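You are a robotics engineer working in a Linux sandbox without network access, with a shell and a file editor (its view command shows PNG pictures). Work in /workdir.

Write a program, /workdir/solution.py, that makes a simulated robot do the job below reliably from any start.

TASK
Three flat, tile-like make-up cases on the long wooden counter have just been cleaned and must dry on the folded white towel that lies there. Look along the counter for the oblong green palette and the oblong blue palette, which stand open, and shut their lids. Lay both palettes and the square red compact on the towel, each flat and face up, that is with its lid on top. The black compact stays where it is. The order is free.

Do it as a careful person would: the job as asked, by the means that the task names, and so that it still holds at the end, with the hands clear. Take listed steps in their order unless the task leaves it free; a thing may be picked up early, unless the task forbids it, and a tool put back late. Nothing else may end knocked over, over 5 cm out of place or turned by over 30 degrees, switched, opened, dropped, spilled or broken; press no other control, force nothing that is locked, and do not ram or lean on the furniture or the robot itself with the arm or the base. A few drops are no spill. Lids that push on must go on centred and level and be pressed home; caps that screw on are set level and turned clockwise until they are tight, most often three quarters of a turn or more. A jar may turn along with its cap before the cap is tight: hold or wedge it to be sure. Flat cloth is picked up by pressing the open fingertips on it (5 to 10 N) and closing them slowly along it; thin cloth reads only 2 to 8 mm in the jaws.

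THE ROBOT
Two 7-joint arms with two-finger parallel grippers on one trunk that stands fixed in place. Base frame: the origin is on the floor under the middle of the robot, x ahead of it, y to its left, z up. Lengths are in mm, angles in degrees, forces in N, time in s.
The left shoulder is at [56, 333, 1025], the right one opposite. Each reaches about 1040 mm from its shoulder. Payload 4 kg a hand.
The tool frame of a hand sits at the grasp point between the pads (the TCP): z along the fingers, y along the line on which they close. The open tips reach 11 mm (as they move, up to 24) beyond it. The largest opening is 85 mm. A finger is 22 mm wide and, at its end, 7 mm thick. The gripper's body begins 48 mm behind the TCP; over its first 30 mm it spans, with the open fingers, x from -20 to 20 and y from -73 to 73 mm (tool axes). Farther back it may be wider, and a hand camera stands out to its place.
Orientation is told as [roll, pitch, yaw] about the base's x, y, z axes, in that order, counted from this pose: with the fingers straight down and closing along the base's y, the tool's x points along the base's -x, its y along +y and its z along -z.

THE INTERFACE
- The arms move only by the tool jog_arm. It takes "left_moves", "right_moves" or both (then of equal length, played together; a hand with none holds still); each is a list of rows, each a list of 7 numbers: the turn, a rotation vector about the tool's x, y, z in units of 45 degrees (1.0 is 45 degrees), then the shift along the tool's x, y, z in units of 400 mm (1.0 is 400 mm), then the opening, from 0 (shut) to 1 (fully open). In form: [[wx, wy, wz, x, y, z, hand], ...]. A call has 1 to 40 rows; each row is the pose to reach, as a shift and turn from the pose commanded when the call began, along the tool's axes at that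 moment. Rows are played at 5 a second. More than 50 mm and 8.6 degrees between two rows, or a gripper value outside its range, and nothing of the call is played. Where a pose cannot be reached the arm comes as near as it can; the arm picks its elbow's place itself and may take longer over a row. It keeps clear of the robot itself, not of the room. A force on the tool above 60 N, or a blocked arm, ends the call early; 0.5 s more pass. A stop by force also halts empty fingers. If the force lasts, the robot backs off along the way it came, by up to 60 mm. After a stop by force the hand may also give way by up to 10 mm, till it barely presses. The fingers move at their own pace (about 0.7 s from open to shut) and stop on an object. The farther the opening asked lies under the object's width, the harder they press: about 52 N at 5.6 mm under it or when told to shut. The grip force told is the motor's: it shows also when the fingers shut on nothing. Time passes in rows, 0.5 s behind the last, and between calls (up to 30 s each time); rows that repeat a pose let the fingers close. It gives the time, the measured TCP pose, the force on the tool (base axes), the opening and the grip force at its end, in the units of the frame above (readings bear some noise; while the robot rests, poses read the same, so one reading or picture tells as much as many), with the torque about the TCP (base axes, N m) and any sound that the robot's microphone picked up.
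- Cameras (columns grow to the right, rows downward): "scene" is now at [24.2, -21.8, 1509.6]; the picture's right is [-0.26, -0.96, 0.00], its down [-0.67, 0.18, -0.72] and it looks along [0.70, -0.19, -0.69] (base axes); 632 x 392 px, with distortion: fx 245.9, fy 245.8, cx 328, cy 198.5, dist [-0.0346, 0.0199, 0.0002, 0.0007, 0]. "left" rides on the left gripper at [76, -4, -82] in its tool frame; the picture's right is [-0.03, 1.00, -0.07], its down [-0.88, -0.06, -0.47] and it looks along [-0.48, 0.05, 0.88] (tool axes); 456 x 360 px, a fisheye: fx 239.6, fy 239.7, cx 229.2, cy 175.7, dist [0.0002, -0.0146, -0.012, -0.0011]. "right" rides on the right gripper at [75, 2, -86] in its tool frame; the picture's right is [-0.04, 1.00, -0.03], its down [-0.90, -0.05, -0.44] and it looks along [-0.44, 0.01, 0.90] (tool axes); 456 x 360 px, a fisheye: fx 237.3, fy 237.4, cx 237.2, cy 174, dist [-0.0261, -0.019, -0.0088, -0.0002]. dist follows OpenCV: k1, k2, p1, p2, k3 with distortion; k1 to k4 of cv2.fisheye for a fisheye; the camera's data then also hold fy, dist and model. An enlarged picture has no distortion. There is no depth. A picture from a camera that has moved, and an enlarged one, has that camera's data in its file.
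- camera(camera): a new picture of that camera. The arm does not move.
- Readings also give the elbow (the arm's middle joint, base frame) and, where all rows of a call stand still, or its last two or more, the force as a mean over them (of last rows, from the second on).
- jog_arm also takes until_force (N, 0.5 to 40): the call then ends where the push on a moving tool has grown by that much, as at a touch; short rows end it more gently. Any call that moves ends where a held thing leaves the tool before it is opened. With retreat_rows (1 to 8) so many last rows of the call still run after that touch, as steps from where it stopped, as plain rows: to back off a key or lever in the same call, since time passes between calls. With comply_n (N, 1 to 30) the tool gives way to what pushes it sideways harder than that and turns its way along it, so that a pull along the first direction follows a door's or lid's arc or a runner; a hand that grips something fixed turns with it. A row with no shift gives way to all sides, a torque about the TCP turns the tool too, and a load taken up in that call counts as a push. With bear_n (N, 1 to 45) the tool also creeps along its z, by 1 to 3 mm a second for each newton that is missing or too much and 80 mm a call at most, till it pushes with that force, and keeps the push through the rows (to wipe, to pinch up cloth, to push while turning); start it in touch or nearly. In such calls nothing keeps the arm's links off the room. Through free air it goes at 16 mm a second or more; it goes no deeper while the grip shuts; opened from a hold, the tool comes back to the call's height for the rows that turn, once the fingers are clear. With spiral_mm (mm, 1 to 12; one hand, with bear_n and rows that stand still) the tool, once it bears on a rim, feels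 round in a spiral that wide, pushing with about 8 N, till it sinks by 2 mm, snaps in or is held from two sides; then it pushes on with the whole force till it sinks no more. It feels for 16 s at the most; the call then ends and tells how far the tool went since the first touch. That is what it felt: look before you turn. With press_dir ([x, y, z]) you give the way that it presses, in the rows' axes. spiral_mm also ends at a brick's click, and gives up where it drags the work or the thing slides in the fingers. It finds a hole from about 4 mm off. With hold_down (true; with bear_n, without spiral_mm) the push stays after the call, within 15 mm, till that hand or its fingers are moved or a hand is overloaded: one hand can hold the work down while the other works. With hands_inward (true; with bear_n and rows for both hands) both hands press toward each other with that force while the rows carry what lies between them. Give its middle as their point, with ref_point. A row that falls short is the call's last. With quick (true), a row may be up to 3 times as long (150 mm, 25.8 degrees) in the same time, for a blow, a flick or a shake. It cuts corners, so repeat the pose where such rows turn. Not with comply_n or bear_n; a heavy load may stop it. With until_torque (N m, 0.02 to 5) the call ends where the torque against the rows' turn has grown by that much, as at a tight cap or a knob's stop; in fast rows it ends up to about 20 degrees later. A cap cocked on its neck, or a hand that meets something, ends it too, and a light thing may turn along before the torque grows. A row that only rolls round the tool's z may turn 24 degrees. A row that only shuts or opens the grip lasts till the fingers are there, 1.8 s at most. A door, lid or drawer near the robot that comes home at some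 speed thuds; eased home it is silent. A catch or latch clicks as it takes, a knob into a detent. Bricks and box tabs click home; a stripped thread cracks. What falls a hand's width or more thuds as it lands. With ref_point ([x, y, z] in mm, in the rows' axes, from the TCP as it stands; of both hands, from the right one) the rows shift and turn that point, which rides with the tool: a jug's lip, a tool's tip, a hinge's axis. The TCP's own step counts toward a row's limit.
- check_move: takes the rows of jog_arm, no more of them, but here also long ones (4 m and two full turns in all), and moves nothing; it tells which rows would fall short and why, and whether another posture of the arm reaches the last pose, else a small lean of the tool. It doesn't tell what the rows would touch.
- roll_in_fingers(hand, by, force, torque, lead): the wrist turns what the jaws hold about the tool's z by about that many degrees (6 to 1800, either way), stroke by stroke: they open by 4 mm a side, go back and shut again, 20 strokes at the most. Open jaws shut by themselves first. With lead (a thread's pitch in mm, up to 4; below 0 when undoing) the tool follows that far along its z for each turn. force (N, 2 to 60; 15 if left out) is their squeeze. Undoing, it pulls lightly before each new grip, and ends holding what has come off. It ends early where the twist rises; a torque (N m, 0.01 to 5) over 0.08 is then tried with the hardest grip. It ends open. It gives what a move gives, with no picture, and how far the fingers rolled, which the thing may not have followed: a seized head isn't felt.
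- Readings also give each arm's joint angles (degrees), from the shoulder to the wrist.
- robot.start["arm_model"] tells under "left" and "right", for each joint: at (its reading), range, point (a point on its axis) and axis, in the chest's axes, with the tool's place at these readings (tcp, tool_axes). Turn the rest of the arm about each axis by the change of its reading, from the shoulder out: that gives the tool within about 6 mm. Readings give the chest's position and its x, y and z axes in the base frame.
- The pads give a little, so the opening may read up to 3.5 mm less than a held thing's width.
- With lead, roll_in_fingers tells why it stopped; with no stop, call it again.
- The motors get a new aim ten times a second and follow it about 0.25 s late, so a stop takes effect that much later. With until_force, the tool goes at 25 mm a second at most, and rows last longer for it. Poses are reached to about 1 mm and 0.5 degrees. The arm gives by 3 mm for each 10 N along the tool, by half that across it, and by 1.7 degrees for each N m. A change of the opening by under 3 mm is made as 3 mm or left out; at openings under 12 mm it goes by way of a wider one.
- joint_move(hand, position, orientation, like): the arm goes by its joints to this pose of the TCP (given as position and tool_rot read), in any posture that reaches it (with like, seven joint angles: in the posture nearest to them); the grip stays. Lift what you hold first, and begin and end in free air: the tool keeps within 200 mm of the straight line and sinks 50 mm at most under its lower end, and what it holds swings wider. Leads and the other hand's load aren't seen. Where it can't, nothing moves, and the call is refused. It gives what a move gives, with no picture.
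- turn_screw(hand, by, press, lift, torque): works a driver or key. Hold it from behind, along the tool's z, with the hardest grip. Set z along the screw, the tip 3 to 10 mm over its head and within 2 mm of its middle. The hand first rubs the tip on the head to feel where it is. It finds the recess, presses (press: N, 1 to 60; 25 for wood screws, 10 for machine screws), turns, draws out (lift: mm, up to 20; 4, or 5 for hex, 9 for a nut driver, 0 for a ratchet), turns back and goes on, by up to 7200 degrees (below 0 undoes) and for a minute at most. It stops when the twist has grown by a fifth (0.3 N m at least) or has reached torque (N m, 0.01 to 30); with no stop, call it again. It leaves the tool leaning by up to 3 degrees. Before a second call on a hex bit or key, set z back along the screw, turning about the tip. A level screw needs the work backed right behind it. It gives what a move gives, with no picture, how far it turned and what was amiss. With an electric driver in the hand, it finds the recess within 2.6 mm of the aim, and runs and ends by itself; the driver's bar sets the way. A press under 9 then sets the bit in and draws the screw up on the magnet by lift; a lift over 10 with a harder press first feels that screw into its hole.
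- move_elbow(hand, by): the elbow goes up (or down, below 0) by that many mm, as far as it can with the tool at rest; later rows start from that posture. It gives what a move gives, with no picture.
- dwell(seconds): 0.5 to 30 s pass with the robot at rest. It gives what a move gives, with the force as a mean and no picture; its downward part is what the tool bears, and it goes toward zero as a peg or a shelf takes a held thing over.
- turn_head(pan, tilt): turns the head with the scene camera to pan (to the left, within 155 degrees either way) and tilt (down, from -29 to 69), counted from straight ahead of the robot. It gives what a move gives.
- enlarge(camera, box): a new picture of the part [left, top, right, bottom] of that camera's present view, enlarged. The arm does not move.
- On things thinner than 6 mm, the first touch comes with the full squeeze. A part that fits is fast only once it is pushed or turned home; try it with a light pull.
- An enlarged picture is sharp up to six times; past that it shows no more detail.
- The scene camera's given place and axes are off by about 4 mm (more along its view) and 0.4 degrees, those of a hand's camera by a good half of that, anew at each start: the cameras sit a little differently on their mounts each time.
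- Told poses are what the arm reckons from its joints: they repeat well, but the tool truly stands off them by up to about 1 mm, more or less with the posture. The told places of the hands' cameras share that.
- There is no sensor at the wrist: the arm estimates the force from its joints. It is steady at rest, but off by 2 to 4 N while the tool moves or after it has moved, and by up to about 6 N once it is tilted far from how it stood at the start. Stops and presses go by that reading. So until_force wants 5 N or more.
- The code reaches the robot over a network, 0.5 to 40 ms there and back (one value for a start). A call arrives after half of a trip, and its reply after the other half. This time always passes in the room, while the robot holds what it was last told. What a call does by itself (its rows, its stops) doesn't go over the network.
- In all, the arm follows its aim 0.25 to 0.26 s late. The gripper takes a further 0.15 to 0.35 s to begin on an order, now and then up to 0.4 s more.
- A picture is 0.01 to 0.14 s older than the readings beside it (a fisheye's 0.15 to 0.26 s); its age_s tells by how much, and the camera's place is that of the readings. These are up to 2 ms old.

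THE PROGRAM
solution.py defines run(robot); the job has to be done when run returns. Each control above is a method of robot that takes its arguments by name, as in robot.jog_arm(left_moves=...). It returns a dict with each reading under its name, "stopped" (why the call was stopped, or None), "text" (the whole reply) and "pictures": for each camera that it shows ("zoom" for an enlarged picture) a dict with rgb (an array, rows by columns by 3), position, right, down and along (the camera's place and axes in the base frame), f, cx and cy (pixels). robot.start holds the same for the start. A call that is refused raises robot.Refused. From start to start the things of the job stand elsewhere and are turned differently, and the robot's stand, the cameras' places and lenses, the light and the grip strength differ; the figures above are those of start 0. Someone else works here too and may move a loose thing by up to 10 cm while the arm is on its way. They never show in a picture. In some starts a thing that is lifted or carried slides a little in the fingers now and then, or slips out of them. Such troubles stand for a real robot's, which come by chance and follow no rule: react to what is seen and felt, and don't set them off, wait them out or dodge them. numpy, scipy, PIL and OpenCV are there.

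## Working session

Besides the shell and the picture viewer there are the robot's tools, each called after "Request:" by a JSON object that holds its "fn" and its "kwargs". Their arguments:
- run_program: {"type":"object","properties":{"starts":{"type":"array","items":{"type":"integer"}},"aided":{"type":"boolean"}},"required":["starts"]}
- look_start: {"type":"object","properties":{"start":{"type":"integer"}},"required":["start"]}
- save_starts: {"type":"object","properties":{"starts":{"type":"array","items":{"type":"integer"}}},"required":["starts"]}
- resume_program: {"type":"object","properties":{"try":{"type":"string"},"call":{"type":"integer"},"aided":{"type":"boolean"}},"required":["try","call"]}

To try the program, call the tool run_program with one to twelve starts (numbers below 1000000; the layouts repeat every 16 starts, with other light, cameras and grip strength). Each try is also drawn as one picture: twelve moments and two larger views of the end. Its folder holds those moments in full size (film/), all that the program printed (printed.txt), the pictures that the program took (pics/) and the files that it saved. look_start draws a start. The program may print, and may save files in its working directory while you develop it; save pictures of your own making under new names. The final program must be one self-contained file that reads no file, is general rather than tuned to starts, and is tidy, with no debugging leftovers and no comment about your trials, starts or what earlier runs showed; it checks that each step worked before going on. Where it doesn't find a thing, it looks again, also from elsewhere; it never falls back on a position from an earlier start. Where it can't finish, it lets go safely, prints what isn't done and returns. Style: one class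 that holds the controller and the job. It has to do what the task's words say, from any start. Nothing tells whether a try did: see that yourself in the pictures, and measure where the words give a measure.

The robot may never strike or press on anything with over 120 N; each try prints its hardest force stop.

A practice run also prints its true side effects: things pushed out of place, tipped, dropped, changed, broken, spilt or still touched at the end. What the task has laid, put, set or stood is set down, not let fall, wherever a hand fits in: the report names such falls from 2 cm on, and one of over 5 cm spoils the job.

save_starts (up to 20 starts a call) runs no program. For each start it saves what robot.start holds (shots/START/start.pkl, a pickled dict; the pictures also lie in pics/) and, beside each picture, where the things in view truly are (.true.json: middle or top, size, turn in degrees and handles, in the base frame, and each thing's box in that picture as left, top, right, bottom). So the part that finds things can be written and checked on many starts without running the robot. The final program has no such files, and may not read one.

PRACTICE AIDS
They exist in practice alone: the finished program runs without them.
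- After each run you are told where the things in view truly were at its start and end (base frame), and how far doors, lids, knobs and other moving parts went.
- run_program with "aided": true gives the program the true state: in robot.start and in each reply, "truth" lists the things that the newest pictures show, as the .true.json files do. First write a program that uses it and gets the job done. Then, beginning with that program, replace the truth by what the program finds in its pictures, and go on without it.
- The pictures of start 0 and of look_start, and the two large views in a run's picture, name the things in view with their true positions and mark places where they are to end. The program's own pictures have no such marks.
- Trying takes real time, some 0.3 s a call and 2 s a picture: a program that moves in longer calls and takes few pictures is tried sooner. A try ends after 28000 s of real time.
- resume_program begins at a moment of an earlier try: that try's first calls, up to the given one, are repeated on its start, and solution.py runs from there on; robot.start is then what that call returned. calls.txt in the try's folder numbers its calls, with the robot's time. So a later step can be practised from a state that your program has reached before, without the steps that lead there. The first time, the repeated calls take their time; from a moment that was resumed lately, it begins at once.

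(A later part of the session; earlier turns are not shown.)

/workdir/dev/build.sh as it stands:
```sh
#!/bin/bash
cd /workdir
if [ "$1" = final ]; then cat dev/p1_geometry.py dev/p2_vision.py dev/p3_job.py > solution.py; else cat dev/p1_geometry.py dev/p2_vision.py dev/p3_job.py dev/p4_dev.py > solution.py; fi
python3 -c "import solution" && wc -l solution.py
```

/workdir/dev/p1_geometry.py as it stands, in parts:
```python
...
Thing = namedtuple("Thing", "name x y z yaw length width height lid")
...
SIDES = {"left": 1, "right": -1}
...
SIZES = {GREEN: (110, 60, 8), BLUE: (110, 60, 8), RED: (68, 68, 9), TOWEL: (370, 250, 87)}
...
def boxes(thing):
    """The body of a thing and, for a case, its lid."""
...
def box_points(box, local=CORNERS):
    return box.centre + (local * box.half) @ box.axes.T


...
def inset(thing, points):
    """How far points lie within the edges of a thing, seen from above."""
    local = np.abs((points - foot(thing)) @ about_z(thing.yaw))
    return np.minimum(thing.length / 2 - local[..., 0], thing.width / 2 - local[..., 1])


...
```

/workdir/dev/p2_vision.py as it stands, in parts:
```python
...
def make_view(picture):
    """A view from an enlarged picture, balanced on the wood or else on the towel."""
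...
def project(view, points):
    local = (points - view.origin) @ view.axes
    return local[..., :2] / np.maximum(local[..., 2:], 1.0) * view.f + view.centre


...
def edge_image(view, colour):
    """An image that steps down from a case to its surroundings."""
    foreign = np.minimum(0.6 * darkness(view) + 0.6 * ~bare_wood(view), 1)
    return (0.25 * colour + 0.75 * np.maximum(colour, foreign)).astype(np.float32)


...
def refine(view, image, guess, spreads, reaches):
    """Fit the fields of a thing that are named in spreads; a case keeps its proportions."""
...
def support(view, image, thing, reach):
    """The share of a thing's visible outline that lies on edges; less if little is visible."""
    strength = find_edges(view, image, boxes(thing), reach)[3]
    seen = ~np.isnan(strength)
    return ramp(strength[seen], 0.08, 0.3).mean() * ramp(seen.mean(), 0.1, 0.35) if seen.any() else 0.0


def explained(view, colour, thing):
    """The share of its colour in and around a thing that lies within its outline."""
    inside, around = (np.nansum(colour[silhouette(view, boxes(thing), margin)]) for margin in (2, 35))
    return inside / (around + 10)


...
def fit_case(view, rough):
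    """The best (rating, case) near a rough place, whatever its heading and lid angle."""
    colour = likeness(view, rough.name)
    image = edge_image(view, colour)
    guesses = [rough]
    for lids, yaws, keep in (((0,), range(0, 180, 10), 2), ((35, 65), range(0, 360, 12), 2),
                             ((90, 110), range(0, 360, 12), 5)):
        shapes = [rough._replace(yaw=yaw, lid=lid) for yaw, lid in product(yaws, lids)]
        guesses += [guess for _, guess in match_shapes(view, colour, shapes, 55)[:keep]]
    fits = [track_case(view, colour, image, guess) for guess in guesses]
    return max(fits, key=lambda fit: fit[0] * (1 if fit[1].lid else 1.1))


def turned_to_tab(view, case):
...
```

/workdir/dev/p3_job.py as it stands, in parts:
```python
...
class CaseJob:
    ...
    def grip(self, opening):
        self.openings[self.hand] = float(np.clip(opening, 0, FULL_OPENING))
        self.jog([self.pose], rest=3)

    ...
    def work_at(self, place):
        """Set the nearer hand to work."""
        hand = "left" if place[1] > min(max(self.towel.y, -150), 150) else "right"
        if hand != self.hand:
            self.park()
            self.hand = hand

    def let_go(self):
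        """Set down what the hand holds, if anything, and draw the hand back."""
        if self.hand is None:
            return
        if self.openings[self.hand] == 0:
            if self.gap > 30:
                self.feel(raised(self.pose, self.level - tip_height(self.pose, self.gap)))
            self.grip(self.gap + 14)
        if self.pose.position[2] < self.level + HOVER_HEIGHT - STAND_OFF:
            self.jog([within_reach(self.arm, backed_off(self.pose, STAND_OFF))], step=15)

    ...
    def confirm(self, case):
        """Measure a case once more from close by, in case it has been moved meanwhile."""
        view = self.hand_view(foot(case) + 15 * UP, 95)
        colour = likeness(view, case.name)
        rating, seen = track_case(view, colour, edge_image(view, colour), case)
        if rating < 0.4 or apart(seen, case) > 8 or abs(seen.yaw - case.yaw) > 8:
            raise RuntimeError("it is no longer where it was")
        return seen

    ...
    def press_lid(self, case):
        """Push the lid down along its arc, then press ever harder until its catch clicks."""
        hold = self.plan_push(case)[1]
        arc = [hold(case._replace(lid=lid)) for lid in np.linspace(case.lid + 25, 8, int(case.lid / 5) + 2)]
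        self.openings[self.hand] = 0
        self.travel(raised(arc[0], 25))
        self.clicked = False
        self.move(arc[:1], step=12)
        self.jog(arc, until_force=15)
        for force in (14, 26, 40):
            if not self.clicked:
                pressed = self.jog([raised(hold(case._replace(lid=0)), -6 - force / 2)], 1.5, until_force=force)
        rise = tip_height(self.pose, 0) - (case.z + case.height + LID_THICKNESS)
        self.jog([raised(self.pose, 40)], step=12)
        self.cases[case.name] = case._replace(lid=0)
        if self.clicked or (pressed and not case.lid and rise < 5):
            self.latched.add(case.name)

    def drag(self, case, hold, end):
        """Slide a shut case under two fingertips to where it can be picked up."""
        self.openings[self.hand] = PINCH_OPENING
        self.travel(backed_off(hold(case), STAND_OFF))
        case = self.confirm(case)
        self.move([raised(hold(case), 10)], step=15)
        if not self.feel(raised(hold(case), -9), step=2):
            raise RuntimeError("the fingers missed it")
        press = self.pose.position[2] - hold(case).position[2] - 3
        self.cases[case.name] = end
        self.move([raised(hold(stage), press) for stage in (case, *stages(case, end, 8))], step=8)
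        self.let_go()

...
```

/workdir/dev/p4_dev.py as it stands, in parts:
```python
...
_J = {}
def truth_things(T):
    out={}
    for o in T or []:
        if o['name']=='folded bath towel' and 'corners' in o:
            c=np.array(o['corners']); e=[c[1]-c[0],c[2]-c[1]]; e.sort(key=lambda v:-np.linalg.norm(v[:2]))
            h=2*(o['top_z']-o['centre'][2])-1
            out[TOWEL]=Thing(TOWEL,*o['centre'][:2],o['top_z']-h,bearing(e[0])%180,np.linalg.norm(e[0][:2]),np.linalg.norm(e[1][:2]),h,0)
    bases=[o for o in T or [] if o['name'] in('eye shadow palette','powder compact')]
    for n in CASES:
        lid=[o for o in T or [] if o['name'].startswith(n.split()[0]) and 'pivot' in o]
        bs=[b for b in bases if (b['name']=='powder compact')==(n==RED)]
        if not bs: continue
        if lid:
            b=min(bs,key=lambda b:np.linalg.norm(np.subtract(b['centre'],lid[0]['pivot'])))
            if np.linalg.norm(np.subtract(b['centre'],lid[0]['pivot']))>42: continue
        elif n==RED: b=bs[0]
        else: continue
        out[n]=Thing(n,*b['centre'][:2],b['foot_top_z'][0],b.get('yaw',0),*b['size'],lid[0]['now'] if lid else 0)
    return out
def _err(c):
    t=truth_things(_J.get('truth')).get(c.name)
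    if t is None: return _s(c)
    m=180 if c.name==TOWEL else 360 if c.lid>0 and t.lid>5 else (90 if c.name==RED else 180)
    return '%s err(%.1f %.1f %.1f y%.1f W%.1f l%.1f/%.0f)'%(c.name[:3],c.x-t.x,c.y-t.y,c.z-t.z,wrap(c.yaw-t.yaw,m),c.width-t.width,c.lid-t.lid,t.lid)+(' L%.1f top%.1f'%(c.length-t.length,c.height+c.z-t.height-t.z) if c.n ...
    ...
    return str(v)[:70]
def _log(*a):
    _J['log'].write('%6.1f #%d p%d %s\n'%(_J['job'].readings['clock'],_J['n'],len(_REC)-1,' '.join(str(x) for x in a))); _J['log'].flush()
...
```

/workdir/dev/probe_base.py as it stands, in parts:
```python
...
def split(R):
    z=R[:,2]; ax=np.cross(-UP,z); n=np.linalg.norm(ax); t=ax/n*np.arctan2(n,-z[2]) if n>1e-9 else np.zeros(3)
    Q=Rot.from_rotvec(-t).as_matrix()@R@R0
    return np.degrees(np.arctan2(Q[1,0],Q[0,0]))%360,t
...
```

View /workdir/runs/009_start3/film.png

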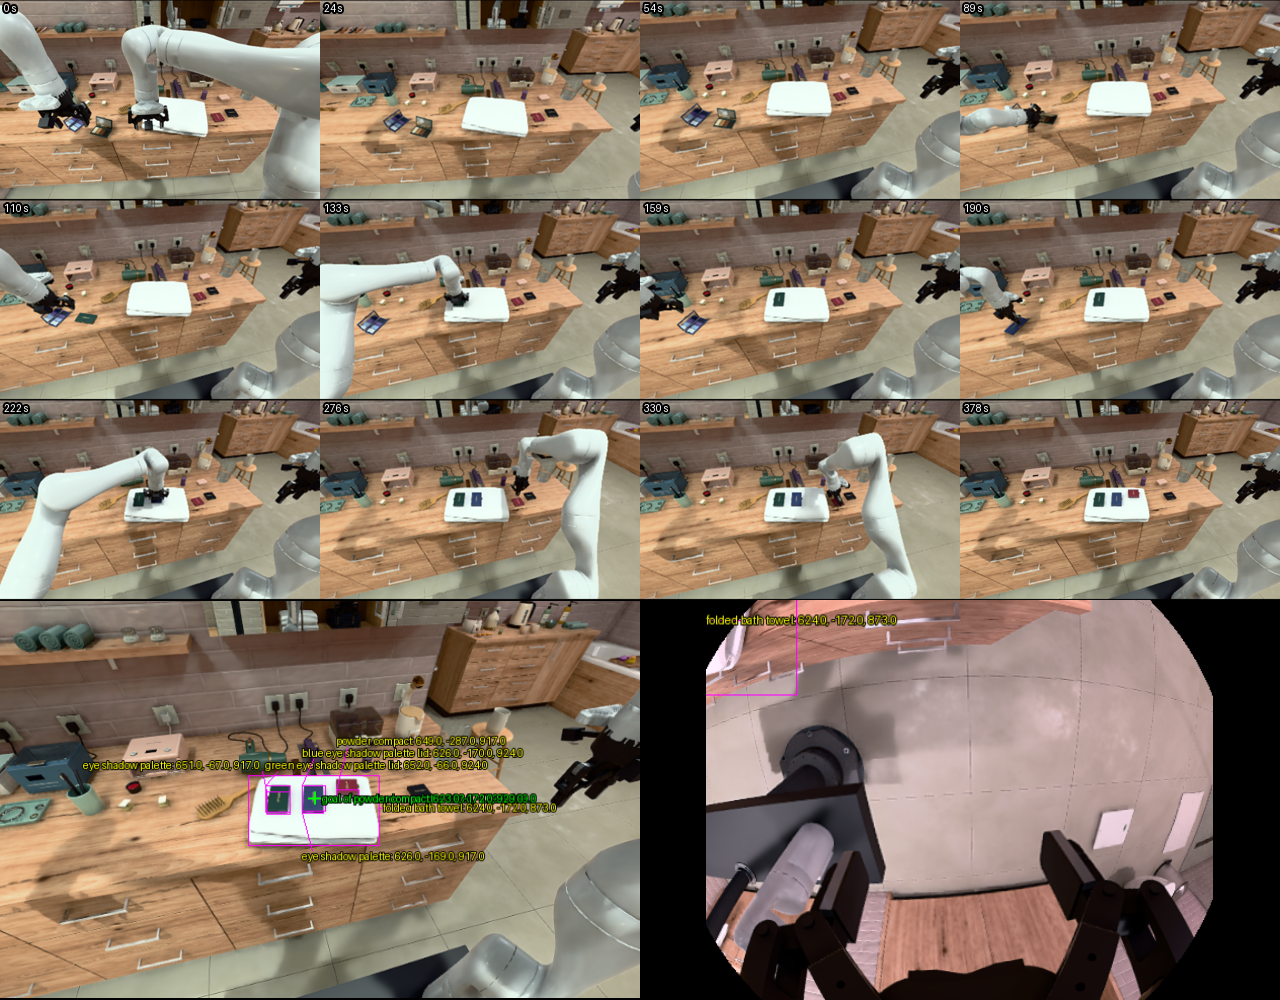

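```bash
cd /workdir; grep -v "  jog" runs/009_start3/log.txt | grep -v "fit_case\| confirm" | cut -c1-190
```

```text
  17.1 #5 p0 mount_error [ 2.1 -1.1  2.6]
  19.4 #9 p2 plane_height [828.80 0.69]
  19.4 #9 p2 front_edge [[512.09 0.03] 0.7956857]
  32.3 #21 p7 fit_towel 0.97 tow err(17.5 -1.3 -1.2 y-1.2 W-13.4 l0.0/0) L4.8 top-4.2
  32.3 #21 p7 sightings red compact -> [red err(6.9 -4.1 -2.2 y0.7 W-1.3 l0.0/0) red err(346.4 892.0 -2.2 y25.7 W-0.6 l23.9/0)] (5.4s)
  41.4 #24 p8 mount_error [1.3 0.1 2.4]
  41.4 #25 p9 find red compact -> red err(1.7 0.7 -2.2 y0.3 W-0.5 l0.0/-0) 
  41.4 #25 p9 sightings blue palette -> [blu err(6.0 5.0 -1.2 y-0.7 W0.2 l-0.4/91) blu err(21.3 -1041.0 -1.2 y128.2 W-1.4 l38.1/91)] (8.8s)
  58.1 #30 p10 find blue palette -> blu err(-0.6 0.2 -1.2 y-0.2 W0.2 l0.6/91) 
  58.1 #30 p10 sightings green palette -> [gre err(7.7 4.7 -1.2 y0.1 W-0.6 l0.6/112) gre err(328.2 501.4 -1.2 y-158.8 W-1.0 l-85.6/112)] (5.1s)
  67.0 #33 p11 find green palette -> gre err(0.2 0.9 -1.2 y0.4 W-0.5 l0.7/112) 
  70.1 #36 p12 find green palette -> gre err(0.1 0.6 -1.2 y0.2 W-0.5 l0.8/112) 
  70.1 #36 p12 plan_swing  -> [13.48 [pinch_pose[-1, 0, 0] gre(578 285 829 y247 W61.5 l101) gre(598 285 829 y247 W61.5 l48)]] (0.2s)
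  78.0 #39 p13 track_case 0.74 gre err(-0.7 0.7 -1.2 y0.4 W-1.1 l0.2/112)
  80.9 #41 p13 feel [619.7 267.9 904.6] -> False 
  90.5 #45 p13 swing_lid gre(568 290 829 y247 W61.5 l113) -> gre(598 285 829 y247 W60.9 l48) 
  90.5 #45 p13 plan_push  -> [0.15 push_pose[180, 0]] (0.0s)
 105.8 #52 p13 press_lid gre(598 285 829 y247 W60.9 l48) -> None 
 110.7 #55 p14 find green palette -> gre err(1.0 0.5 -1.2 y0.2 W0.6 l0.0/-0) 
 110.7 #55 p14 plan_grasp  -> [1.11 grasp_pose[180, 22, [24, 0, 0]]] (0.0s)
 116.3 #58 p15 track_case 1.00 gre err(0.2 0.5 -1.2 y0.3 W0.3 l0.0/-0)
 121.2 #61 p15 feel [588.7 256.  833.3] -> True 
 124.2 #63 p15 pick_up gre(601 284 829 y247 W62.6 l0) -> [gre(600 284 829 y247 W62.6 l0) fn] 
 124.2 #63 p15 plan_spot  -> gre(651 -66 913 y165 W62.6 l0) (0.0s)
 129.4 #64 p15 carry gre(600 284 829 y247 W62.6 l0) -> None 
 130.4 #66 p16 fit_towel 0.95 tow err(17.6 -1.3 -1.2 y-1.4 W-13.4 l0.0/0) L4.8 top-4.2
 135.9 #69 p16 lay_on_towel gre(601 284 829 y247 W62.6 l0) -> None 
 138.5 #72 p17 find green palette -> gre err(0.6 0.4 0.8 y0.5 W-0.4 l0.0/-0) 
 143.3 #75 p18 find blue palette -> blu err(-0.2 0.8 -1.2 y-0.0 W0.1 l0.5/91) 
 143.3 #75 p18 plan_swing  -> [0.00 [pinch_pose[1, 0, 0] blu(641 442 829 y326 W62.1 l92) blu(641 442 829 y326 W62.1 l48)]] (0.1s)
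 149.0 #78 p19 track_case 0.80 blu err(-1.4 1.9 -1.2 y-0.1 W1.3 l-18.2/91)
 154.2 #81 p19 feel [647.1 454.  906.6] -> True 
 154.2 #81 p19 !! swing_lid the fingers met something on their way to the lid
 159.0 #85 p20 find blue palette -> blu err(-0.3 0.8 -1.2 y-0.0 W0.2 l0.4/91) 
 159.0 #85 p20 plan_swing  -> [0.00 [pinch_pose[1, 0, 0] blu(641 442 829 y326 W62.2 l92) blu(641 442 829 y326 W62.2 l48)]] (0.1s)
 164.3 #88 p21 track_case 0.85 blu err(-0.4 0.2 -1.2 y-0.0 W-0.5 l0.4/91)
 167.4 #90 p21 feel [660.3 470.4 906.8] -> False 
 175.9 #94 p21 swing_lid blu(641 442 829 y326 W62.2 l92) -> blu(641 442 829 y326 W61.5 l48) 
 175.9 #94 p21 plan_push  -> [0.00 push_pose[0, 0]] (0.0s)
 195.9 #102 p21 press_lid blu(641 442 829 y326 W61.5 l48) -> None 
 200.0 #105 p22 find blue palette -> blu err(-0.2 0.5 -1.2 y-0.1 W1.6 l0.0/-0) 
 200.0 #105 p22 plan_grasp  -> [0.00 grasp_pose[0, 22, [-24, 0, 0]]] (0.0s)
 205.0 #108 p23 track_case 0.95 blu err(0.5 0.2 -1.2 y0.0 W0.7 l0.0/-0)
 209.9 #111 p23 feel [614.9 456.8 833.3] -> True 
 212.7 #113 p23 pick_up blu(639 441 829 y326 W63.6 l0) -> [blu(639 440 829 y326 W63.6 l0) fn] 
 212.7 #113 p23 plan_spot  -> blu(624 -169 913 y345 W63.6 l0) (0.1s)
 220.9 #114 p23 carry blu(639 440 829 y326 W63.6 l0) -> None 
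 222.0 #116 p24 fit_towel 0.99 tow err(17.0 -0.5 -1.2 y-1.1 W-13.4 l0.0/0) L4.5 top-4.2
 227.5 #119 p24 lay_on_towel blu(639 441 829 y326 W63.6 l0) -> None 
 239.1 #124 p25 find blue palette -> blu err(1.3 1.8 0.8 y-0.2 W-0.0 l0.0/-0) 
 243.5 #127 p26 find red compact -> red err(1.8 0.7 -2.2 y0.4 W-0.5 l0.0/-0) 
 243.5 #127 p26 plan_grasp  -> [8.55 grasp_pose[90, 22, [0, 0, 0]]] (0.0s)
 249.0 #130 p27 track_case 1.00 red err(0.8 0.2 -2.2 y0.3 W0.8 l0.0/-0)
 254.0 #133 p27 feel [ 615.4 -452.5  833.3] -> True 
 256.6 #135 p27 pick_up red(617 -457 829 y184 W68.5 l0) -> [red(616 -458 829 y184 W68.5 l0) fn] 
 256.6 #135 p27 plan_spot  -> red(649 -285 913 y345 W68.5 l0) (0.0s)
 258.1 #136 p27 !! carry the hand did not arrive (stopped in row 5 (right hand): the held thing left the tool; the commanded pose is now the measured one)
 258.1 #136 p27 !! lay_on_towel the hand did not arrive (stopped in row 5 (right hand): the held thing left the tool; the commanded pose is now the measured one)
 263.8 #138 p27 feel [ 615.5 -452.6  853.3] -> True 
 271.7 #143 p28 find red compact -> red err(2.4 1.4 -2.2 y0.1 W-0.3 l0.0/-0) 
 271.7 #143 p28 plan_push  -> [0.00 push_pose[180, 0]] (0.0s)
 271.7 #143 p28 plan_push  -> [0.00 push_pose[180, 0]] (0.0s)
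 290.6 #151 p28 press_lid red(611 -458 829 y179 W68.7 l0) -> None 
 293.7 #154 p29 find red compact -> red err(2.0 1.3 -2.2 y0.5 W-0.3 l0.0/-0) 
 293.7 #154 p29 plan_push  -> [0.00 push_pose[180, 0]] (0.0s)
 293.7 #154 p29 plan_push  -> [0.00 push_pose[180, 0]] (0.0s)
 313.3 #162 p29 press_lid red(610 -457 829 y179 W68.7 l0) -> None 
 316.4 #165 p30 find red compact -> red err(1.8 1.1 -2.2 y0.6 W-0.4 l0.0/-0) 
 316.4 #165 p30 plan_grasp  -> [2.10 grasp_pose[90, 22, [0, 0, 0]]] (0.0s)
 322.0 #168 p31 track_case 1.00 red err(-1.0 -1.5 -2.2 y0.1 W-0.2 l0.0/-0)
 327.1 #171 p31 feel [ 608.1 -454.3  833.3] -> True 
 329.7 #173 p31 pick_up red(611 -457 829 y179 W68.6 l0) -> [red(608 -459 829 y178 W68.6 l0) fn] 
 329.7 #173 p31 plan_spot  -> red(649 -285 913 y345 W68.6 l0) (0.0s)
 337.5 #174 p31 carry red(608 -459 829 y178 W68.6 l0) -> None 
 338.5 #176 p32 fit_towel 0.98 tow err(16.4 -1.2 0.8 y-1.1 W-13.4 l0.0/0) L4.5 top-4.2
 344.0 #179 p32 lay_on_towel red(611 -457 829 y179 W68.6 l0) -> None 
 348.4 #182 p33 find red compact -> red err(1.7 0.9 0.8 y0.2 W-1.1 l0.0/-0) 
 354.0 #186 p34 fit_towel 0.97 tow err(16.3 -0.6 0.8 y-1.0 W-13.4 l0.0/0) L4.5 top-4.2
 360.0 #189 p35 find green palette -> gre err(0.4 0.4 -0.2 y0.4 W-0.7 l0.0/-0) 
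 370.8 #194 p36 find blue palette -> blu err(0.6 1.3 0.8 y-0.3 W-0.1 l0.0/-0) 
 373.7 #197 p37 find red compact -> red err(1.4 0.7 0.8 y0.1 W-1.2 l0.0/-0) 
```

```bash
cd /workdir && cat > dev/lib.py <<'E'
import pickle,sys,glob,time,os
exec(open('/workdir/dev/p1_geometry.py').read()+open('/workdir/dev/p2_vision.py').read()+open('/workdir/dev/p3_job.py').read())
_d=open('/workdir/dev/p4_dev.py').read(); _J={}
exec(_d[_d.index('def truth_things'):_d.index('def _log')])
def load(run): return pickle.load(open(f'/workdir/runs/{run}/data.pkl','rb'))
def view_of(p):
    pic=dict(p['pic']); pic['rgb']=cv2.imdecode(pic['rgb'],1); v=make_view(pic)
    if 'origin' in p: v=v._replace(origin=p['origin'],hidden=np.unpackbits(p['hidden'])[:v.hidden.size].reshape(v.hidden.shape)>0)
    return v
def err(c,p): _J['truth']=p['truth']; return _err(c)
def draw(view,things,im=None,col=(255,255,0)):
    if im is None:
        im=np.clip(255*(view.rgb/280)**0.75,0,255).astype(np.uint8).copy()
        im[view.hidden]=im[view.hidden]//2+np.array([0,40,0],np.uint8)
    for t in things:
        for b in boxes(t):
            p=project(view,box_points(b))
            for i in range(8):
                for k in(1,2,4):
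                    if not i&k: cv2.line(im,tuple((np.clip(p[i],-3000,3000)*8).astype(int).tolist()),tuple((np.clip(p[i|k],-3000,3000)*8).astype(int).tolist()),col,1,cv2.LINE_AA,3)
    return im
def sheet(ims,cols,path='/workdir/v/a.png'):
    H=max(i.shape[0] for i in ims);W=max(i.shape[1] for i in ims)
    o=np.zeros((-(-len(ims)//cols)*H,min(cols,len(ims))*W,3),np.uint8)
    for k,i in enumerate(ims): o[k//cols*H:k//cols*H+i.shape[0],k%cols*W:k%cols*W+i.shape[1]]=i if i.ndim==3 else (np.nan_to_num(i.astype(float),nan=.15)*255).clip(0,255).astype(np.uint8)[...,None]
    cv2.imwrite(path,o[:,:,::-1])
E
cat > dev/show.py <<'E'
exec(open('/workdir/dev/lib.py').read())
ims=[]
for a in sys.argv[1:]:
    if 'start' in a: d=load(a); continue
    p=d['pics'][int(a.rstrip('r'))]; v=view_of(p)
    ims.append(draw(v,[] if a.endswith('r') else [Thing(*f[3]) for f in p['fits']]))
sheet(ims,3 if ims[0].shape[1]<500 else 2)
E
python3 dev/show.py 009_start3 7 24 19 21; grep "  jog" runs/009_start3/log.txt | awk '{n=substr($2,2)+0; if((n>=46&&n<=52)||(n>=120&&n<=123)||(n>=136&&n<=138)||(n>=147&&n<=151)) print}' | cut -c1-200
```

```text
  93.8 #46 p13   jog l 14  [628.5, 284.9, 936.0] [0.0, 0.0, -112.7] F [0.0, 0.5, 2.1] w 0.0 q [-12, 45, -34, 67, 24, 75, -88]  
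  94.5 #47 p13   jog l 1  [628.2, 284.8, 935.9] [0.1, 0.0, -112.7] F [0.3, 0.9, 1.2] w 0.0 q [-12, 45, -34, 67, 24, 75, -88]  
  95.7 #48 p13   jog l 3  [628.9, 284.1, 911.4] [0.0, -0.1, -113.2] F [-0.3, 0.8, 1.9] w 0.0 q [-12, 46, -35, 70, 26, 72, -89]  
  98.7 #49 p13   jog l 11 15 [591.8, 299.6, 873.7] [-0.1, -0.1, -112.6] F [0.4, 0.1, 0.9] w 0.0 q [-16, 44, -34, 82, 26, 62, -90]  
 101.1 #50 p13   jog l 14 14 [592.0, 299.7, 871.1] [0.2, 0.1, -112.6] F [-0.8, 0.5, 3.6] w 0.0 q [-16, 44, -35, 82, 27, 61, -91] STOP stopped in row 9 (left hand): the force on the tool changed by as 
 104.5 #51 p13   jog l 17 26 [591.5, 299.7, 868.2] [0.1, 0.2, -112.6] F [-2.1, -0.1, 4.6] w 0.0 q [-16, 44, -34, 83, 27, 61, -91] STOP stopped in row 15 (left hand): the force on the tool changed by a
 105.8 #52 p13   jog l 4  [591.8, 299.7, 907.6] [-0.3, 0.1, -113.1] F [-0.1, 0.3, -1.6] w 0.0 q [-16, 42, -35, 79, 25, 67, -89]  
 233.2 #120 p24   jog l 25  [288.4, 637.9, 1121.1] [-0.2, -0.2, 179.8] F [0.2, -0.3, 0.2] w 77.6 q [-65, 10, -15, 82, 3, 88, 51]  
 233.9 #121 p24   jog l 1  [284.2, 636.8, 1119.9] [0.4, 0.2, 179.8] F [0.9, 0.9, 1.3] w 77.6 q [-66, 10, -14, 82, 2, 88, 52]  
 238.3 #122 p24   jog r 16  [545.7, -192.8, 1081.8] [0.1, 20.1, -163.5] F [-0.8, 0.4, 1.4] w 85.1 q [0, 14, -20, 89, 6, 58, -5]  
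 239.1 #123 p24   jog r 1  [546.9, -191.0, 1081.7] [0.1, 20.0, -163.5] F [-0.9, 0.3, 2.0] w 85.1 q [0, 14, -20, 88, 7, 59, -5]  
 258.1 #136 p27   jog r 35  [615.5, -452.6, 935.2] [-0.1, 22.3, 94.5] F [0.1, 0.3, -0.2] w 45.1 q [5, 38, 10, 77, 18, 63, -91] STOP stopped in row 5 (right hand): the held thing left the tool; the com
 262.4 #137 p27   jog r 21 6.0 [615.2, -452.6, 870.4] [-0.1, 22.3, 94.5] F [-0.6, 1.4, 1.7] w 0.0 q [5, 43, 11, 82, 18, 54, -94] STOP stopped in row 19 (right hand): the force on the tool changed by a
 263.8 #138 p27   jog r 12 6.0 [615.1, -452.3, 870.4] [-0.1, 22.3, 94.5] F [-1.0, 1.3, 1.4] w 0.0 q [5, 43, 11, 82, 18, 54, -94] STOP stopped in row 4 (right hand): the force on the tool changed by as
 278.7 #147 p28   jog r 2 15 [622.9, -442.3, 875.9] [-0.2, -0.1, 179.3] F [-0.5, 0.1, 0.7] w 0.0 q [-15, 45, -7, 72, 5, 64, 7]  
 281.9 #148 p28   jog r 15 14 [623.4, -441.4, 868.4] [0.3, 0.3, 179.2] F [-0.2, 0.3, 2.2] w 0.0 q [-15, 45, -6, 73, 5, 62, 7] STOP stopped in row 13 (right hand): the force on the tool changed by as m
 285.1 #149 p28   jog r 14 26 [623.6, -441.5, 868.2] [0.2, 0.1, 179.2] F [-1.0, 0.7, 3.4] w 0.0 q [-14, 45, -6, 73, 5, 62, 7] STOP stopped in row 14 (right hand): the force on the tool changed by as m
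 289.2 #150 p28   jog r 18 40 [624.8, -441.7, 867.6] [0.1, 0.7, 178.6] F [-8.3, 1.3, 40.0] w 0.0 q [-15, 45, -6, 73, 5, 62, 6]  
 290.6 #151 p28   jog r 4  [623.0, -440.6, 880.9] [-0.2, -0.1, 178.7] F [0.0, 1.3, 0.2] w 0.0 q [-15, 44, -6, 72, 5, 64, 7]  
```

View /workdir/v/a.png

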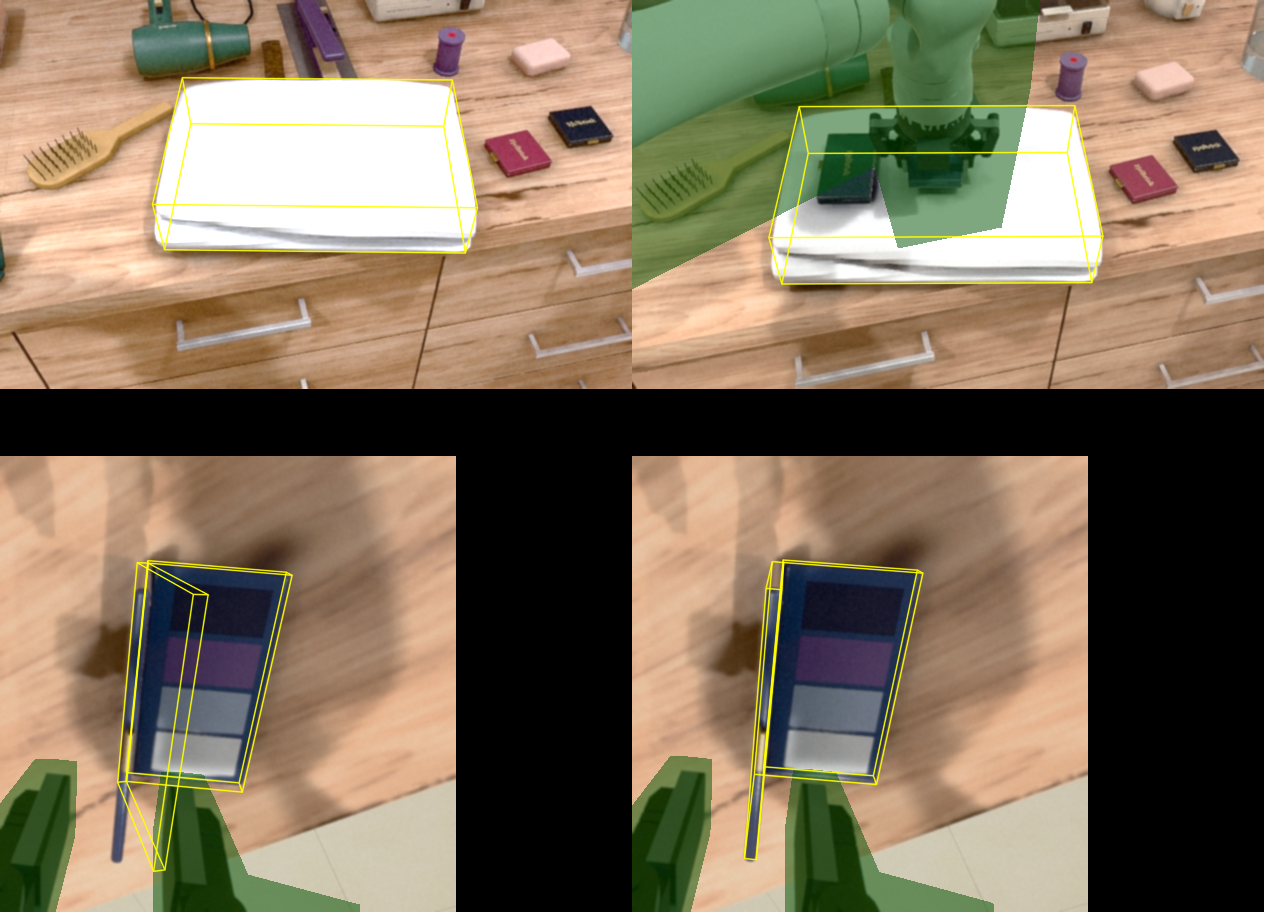

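```bash
cd /workdir && cat > dev/ed.py <<'E'
def sub(path,*pairs):
    path='/workdir/dev/'+path; s=open(path).read()
    for a,b in zip(pairs[::2],pairs[1::2]):
        assert s.count(a)==1,(s.count(a),a)
        s=s.replace(a,b)
    open(path,'w').write(s)
def redef(path,name,text):
    """replace a def (function or method) by text"""
    import re
    path='/workdir/dev/'+path; L=open(path).read().split('\n')
    idx=[i for i,l in enumerate(L) if re.match(r'( {4})?def %s\('%name,l)]; assert len(idx)==1,(name,idx)
    i=idx[0]; ind=len(L[i])-len(L[i].lstrip()); j=i+1
    while j<len(L) and (not L[j].strip() or len(L[j])-len(L[j].lstrip())>ind): j+=1
    k=j
    while not L[k-1].strip(): k-=1
    L[i:(k if text else j)]=text.strip('\n').split('\n') if text else []
    open(path,'w').write('\n'.join(L))
E
python3 - <<'E'
exec(open('/workdir/dev/ed.py').read())
redef('p2_vision.py','track_case','''
def track_case(view, colour, image, guess, doubt=10):
    """A case fitted near a guess, with a rating from 0 to 1 of how well the picture agrees."""
    spreads = {"x": doubt, "y": doubt, "yaw": doubt, "width": doubt / 5, "lid": doubt if guess.lid else 0}
    case = refine(view, image, guess, spreads, (7, 5, 3, 2))
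    likely = abs(case.width / SIZES[case.name][1] - 1) < 0.2 and (case.lid == 0 or 12 < case.lid < 130)
    return likely * support(view, image, case, 1.5) * explained(view, colour, case), case
''')
sub('p2_vision.py','''    fits = [track_case(view, colour, image, guess) for guess in guesses]
''','''    fits = [track_case(view, colour, image, guess) for guess in guesses]
    best = max(fit for fit in fits if fit[1].lid)[1]
    fits += [track_case(view, colour, image, best._replace(lid=best.lid + turn)) for turn in (-20, -10, 10, 20)]
''')
sub('p3_job.py','edge_image(view, colour), case)','edge_image(view, colour), case, doubt=3)',
'''        hand = "left" if place[1] > min(max(self.towel.y, -150), 150) else "right"
''','''        border = np.clip(self.towel.y, -100, 100) - 100 * SIDES.get(self.hand, 0) * (inset(self.towel, place) > 0)
        hand = "left" if place[1] > border else "right"
''',
'''        if self.openings[self.hand] == 0:
            if self.gap > 30:''','''        if self.openings[self.hand] == 0:
            self.grip(0)
            if self.gap > 30:''',
'-6 - force / 2)','-8 - 0.75 * force)',
'hold(case).position[2] - 3','hold(case).position[2] - 6')
E
dev/build.sh
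```

```text
1318 solution.py
```

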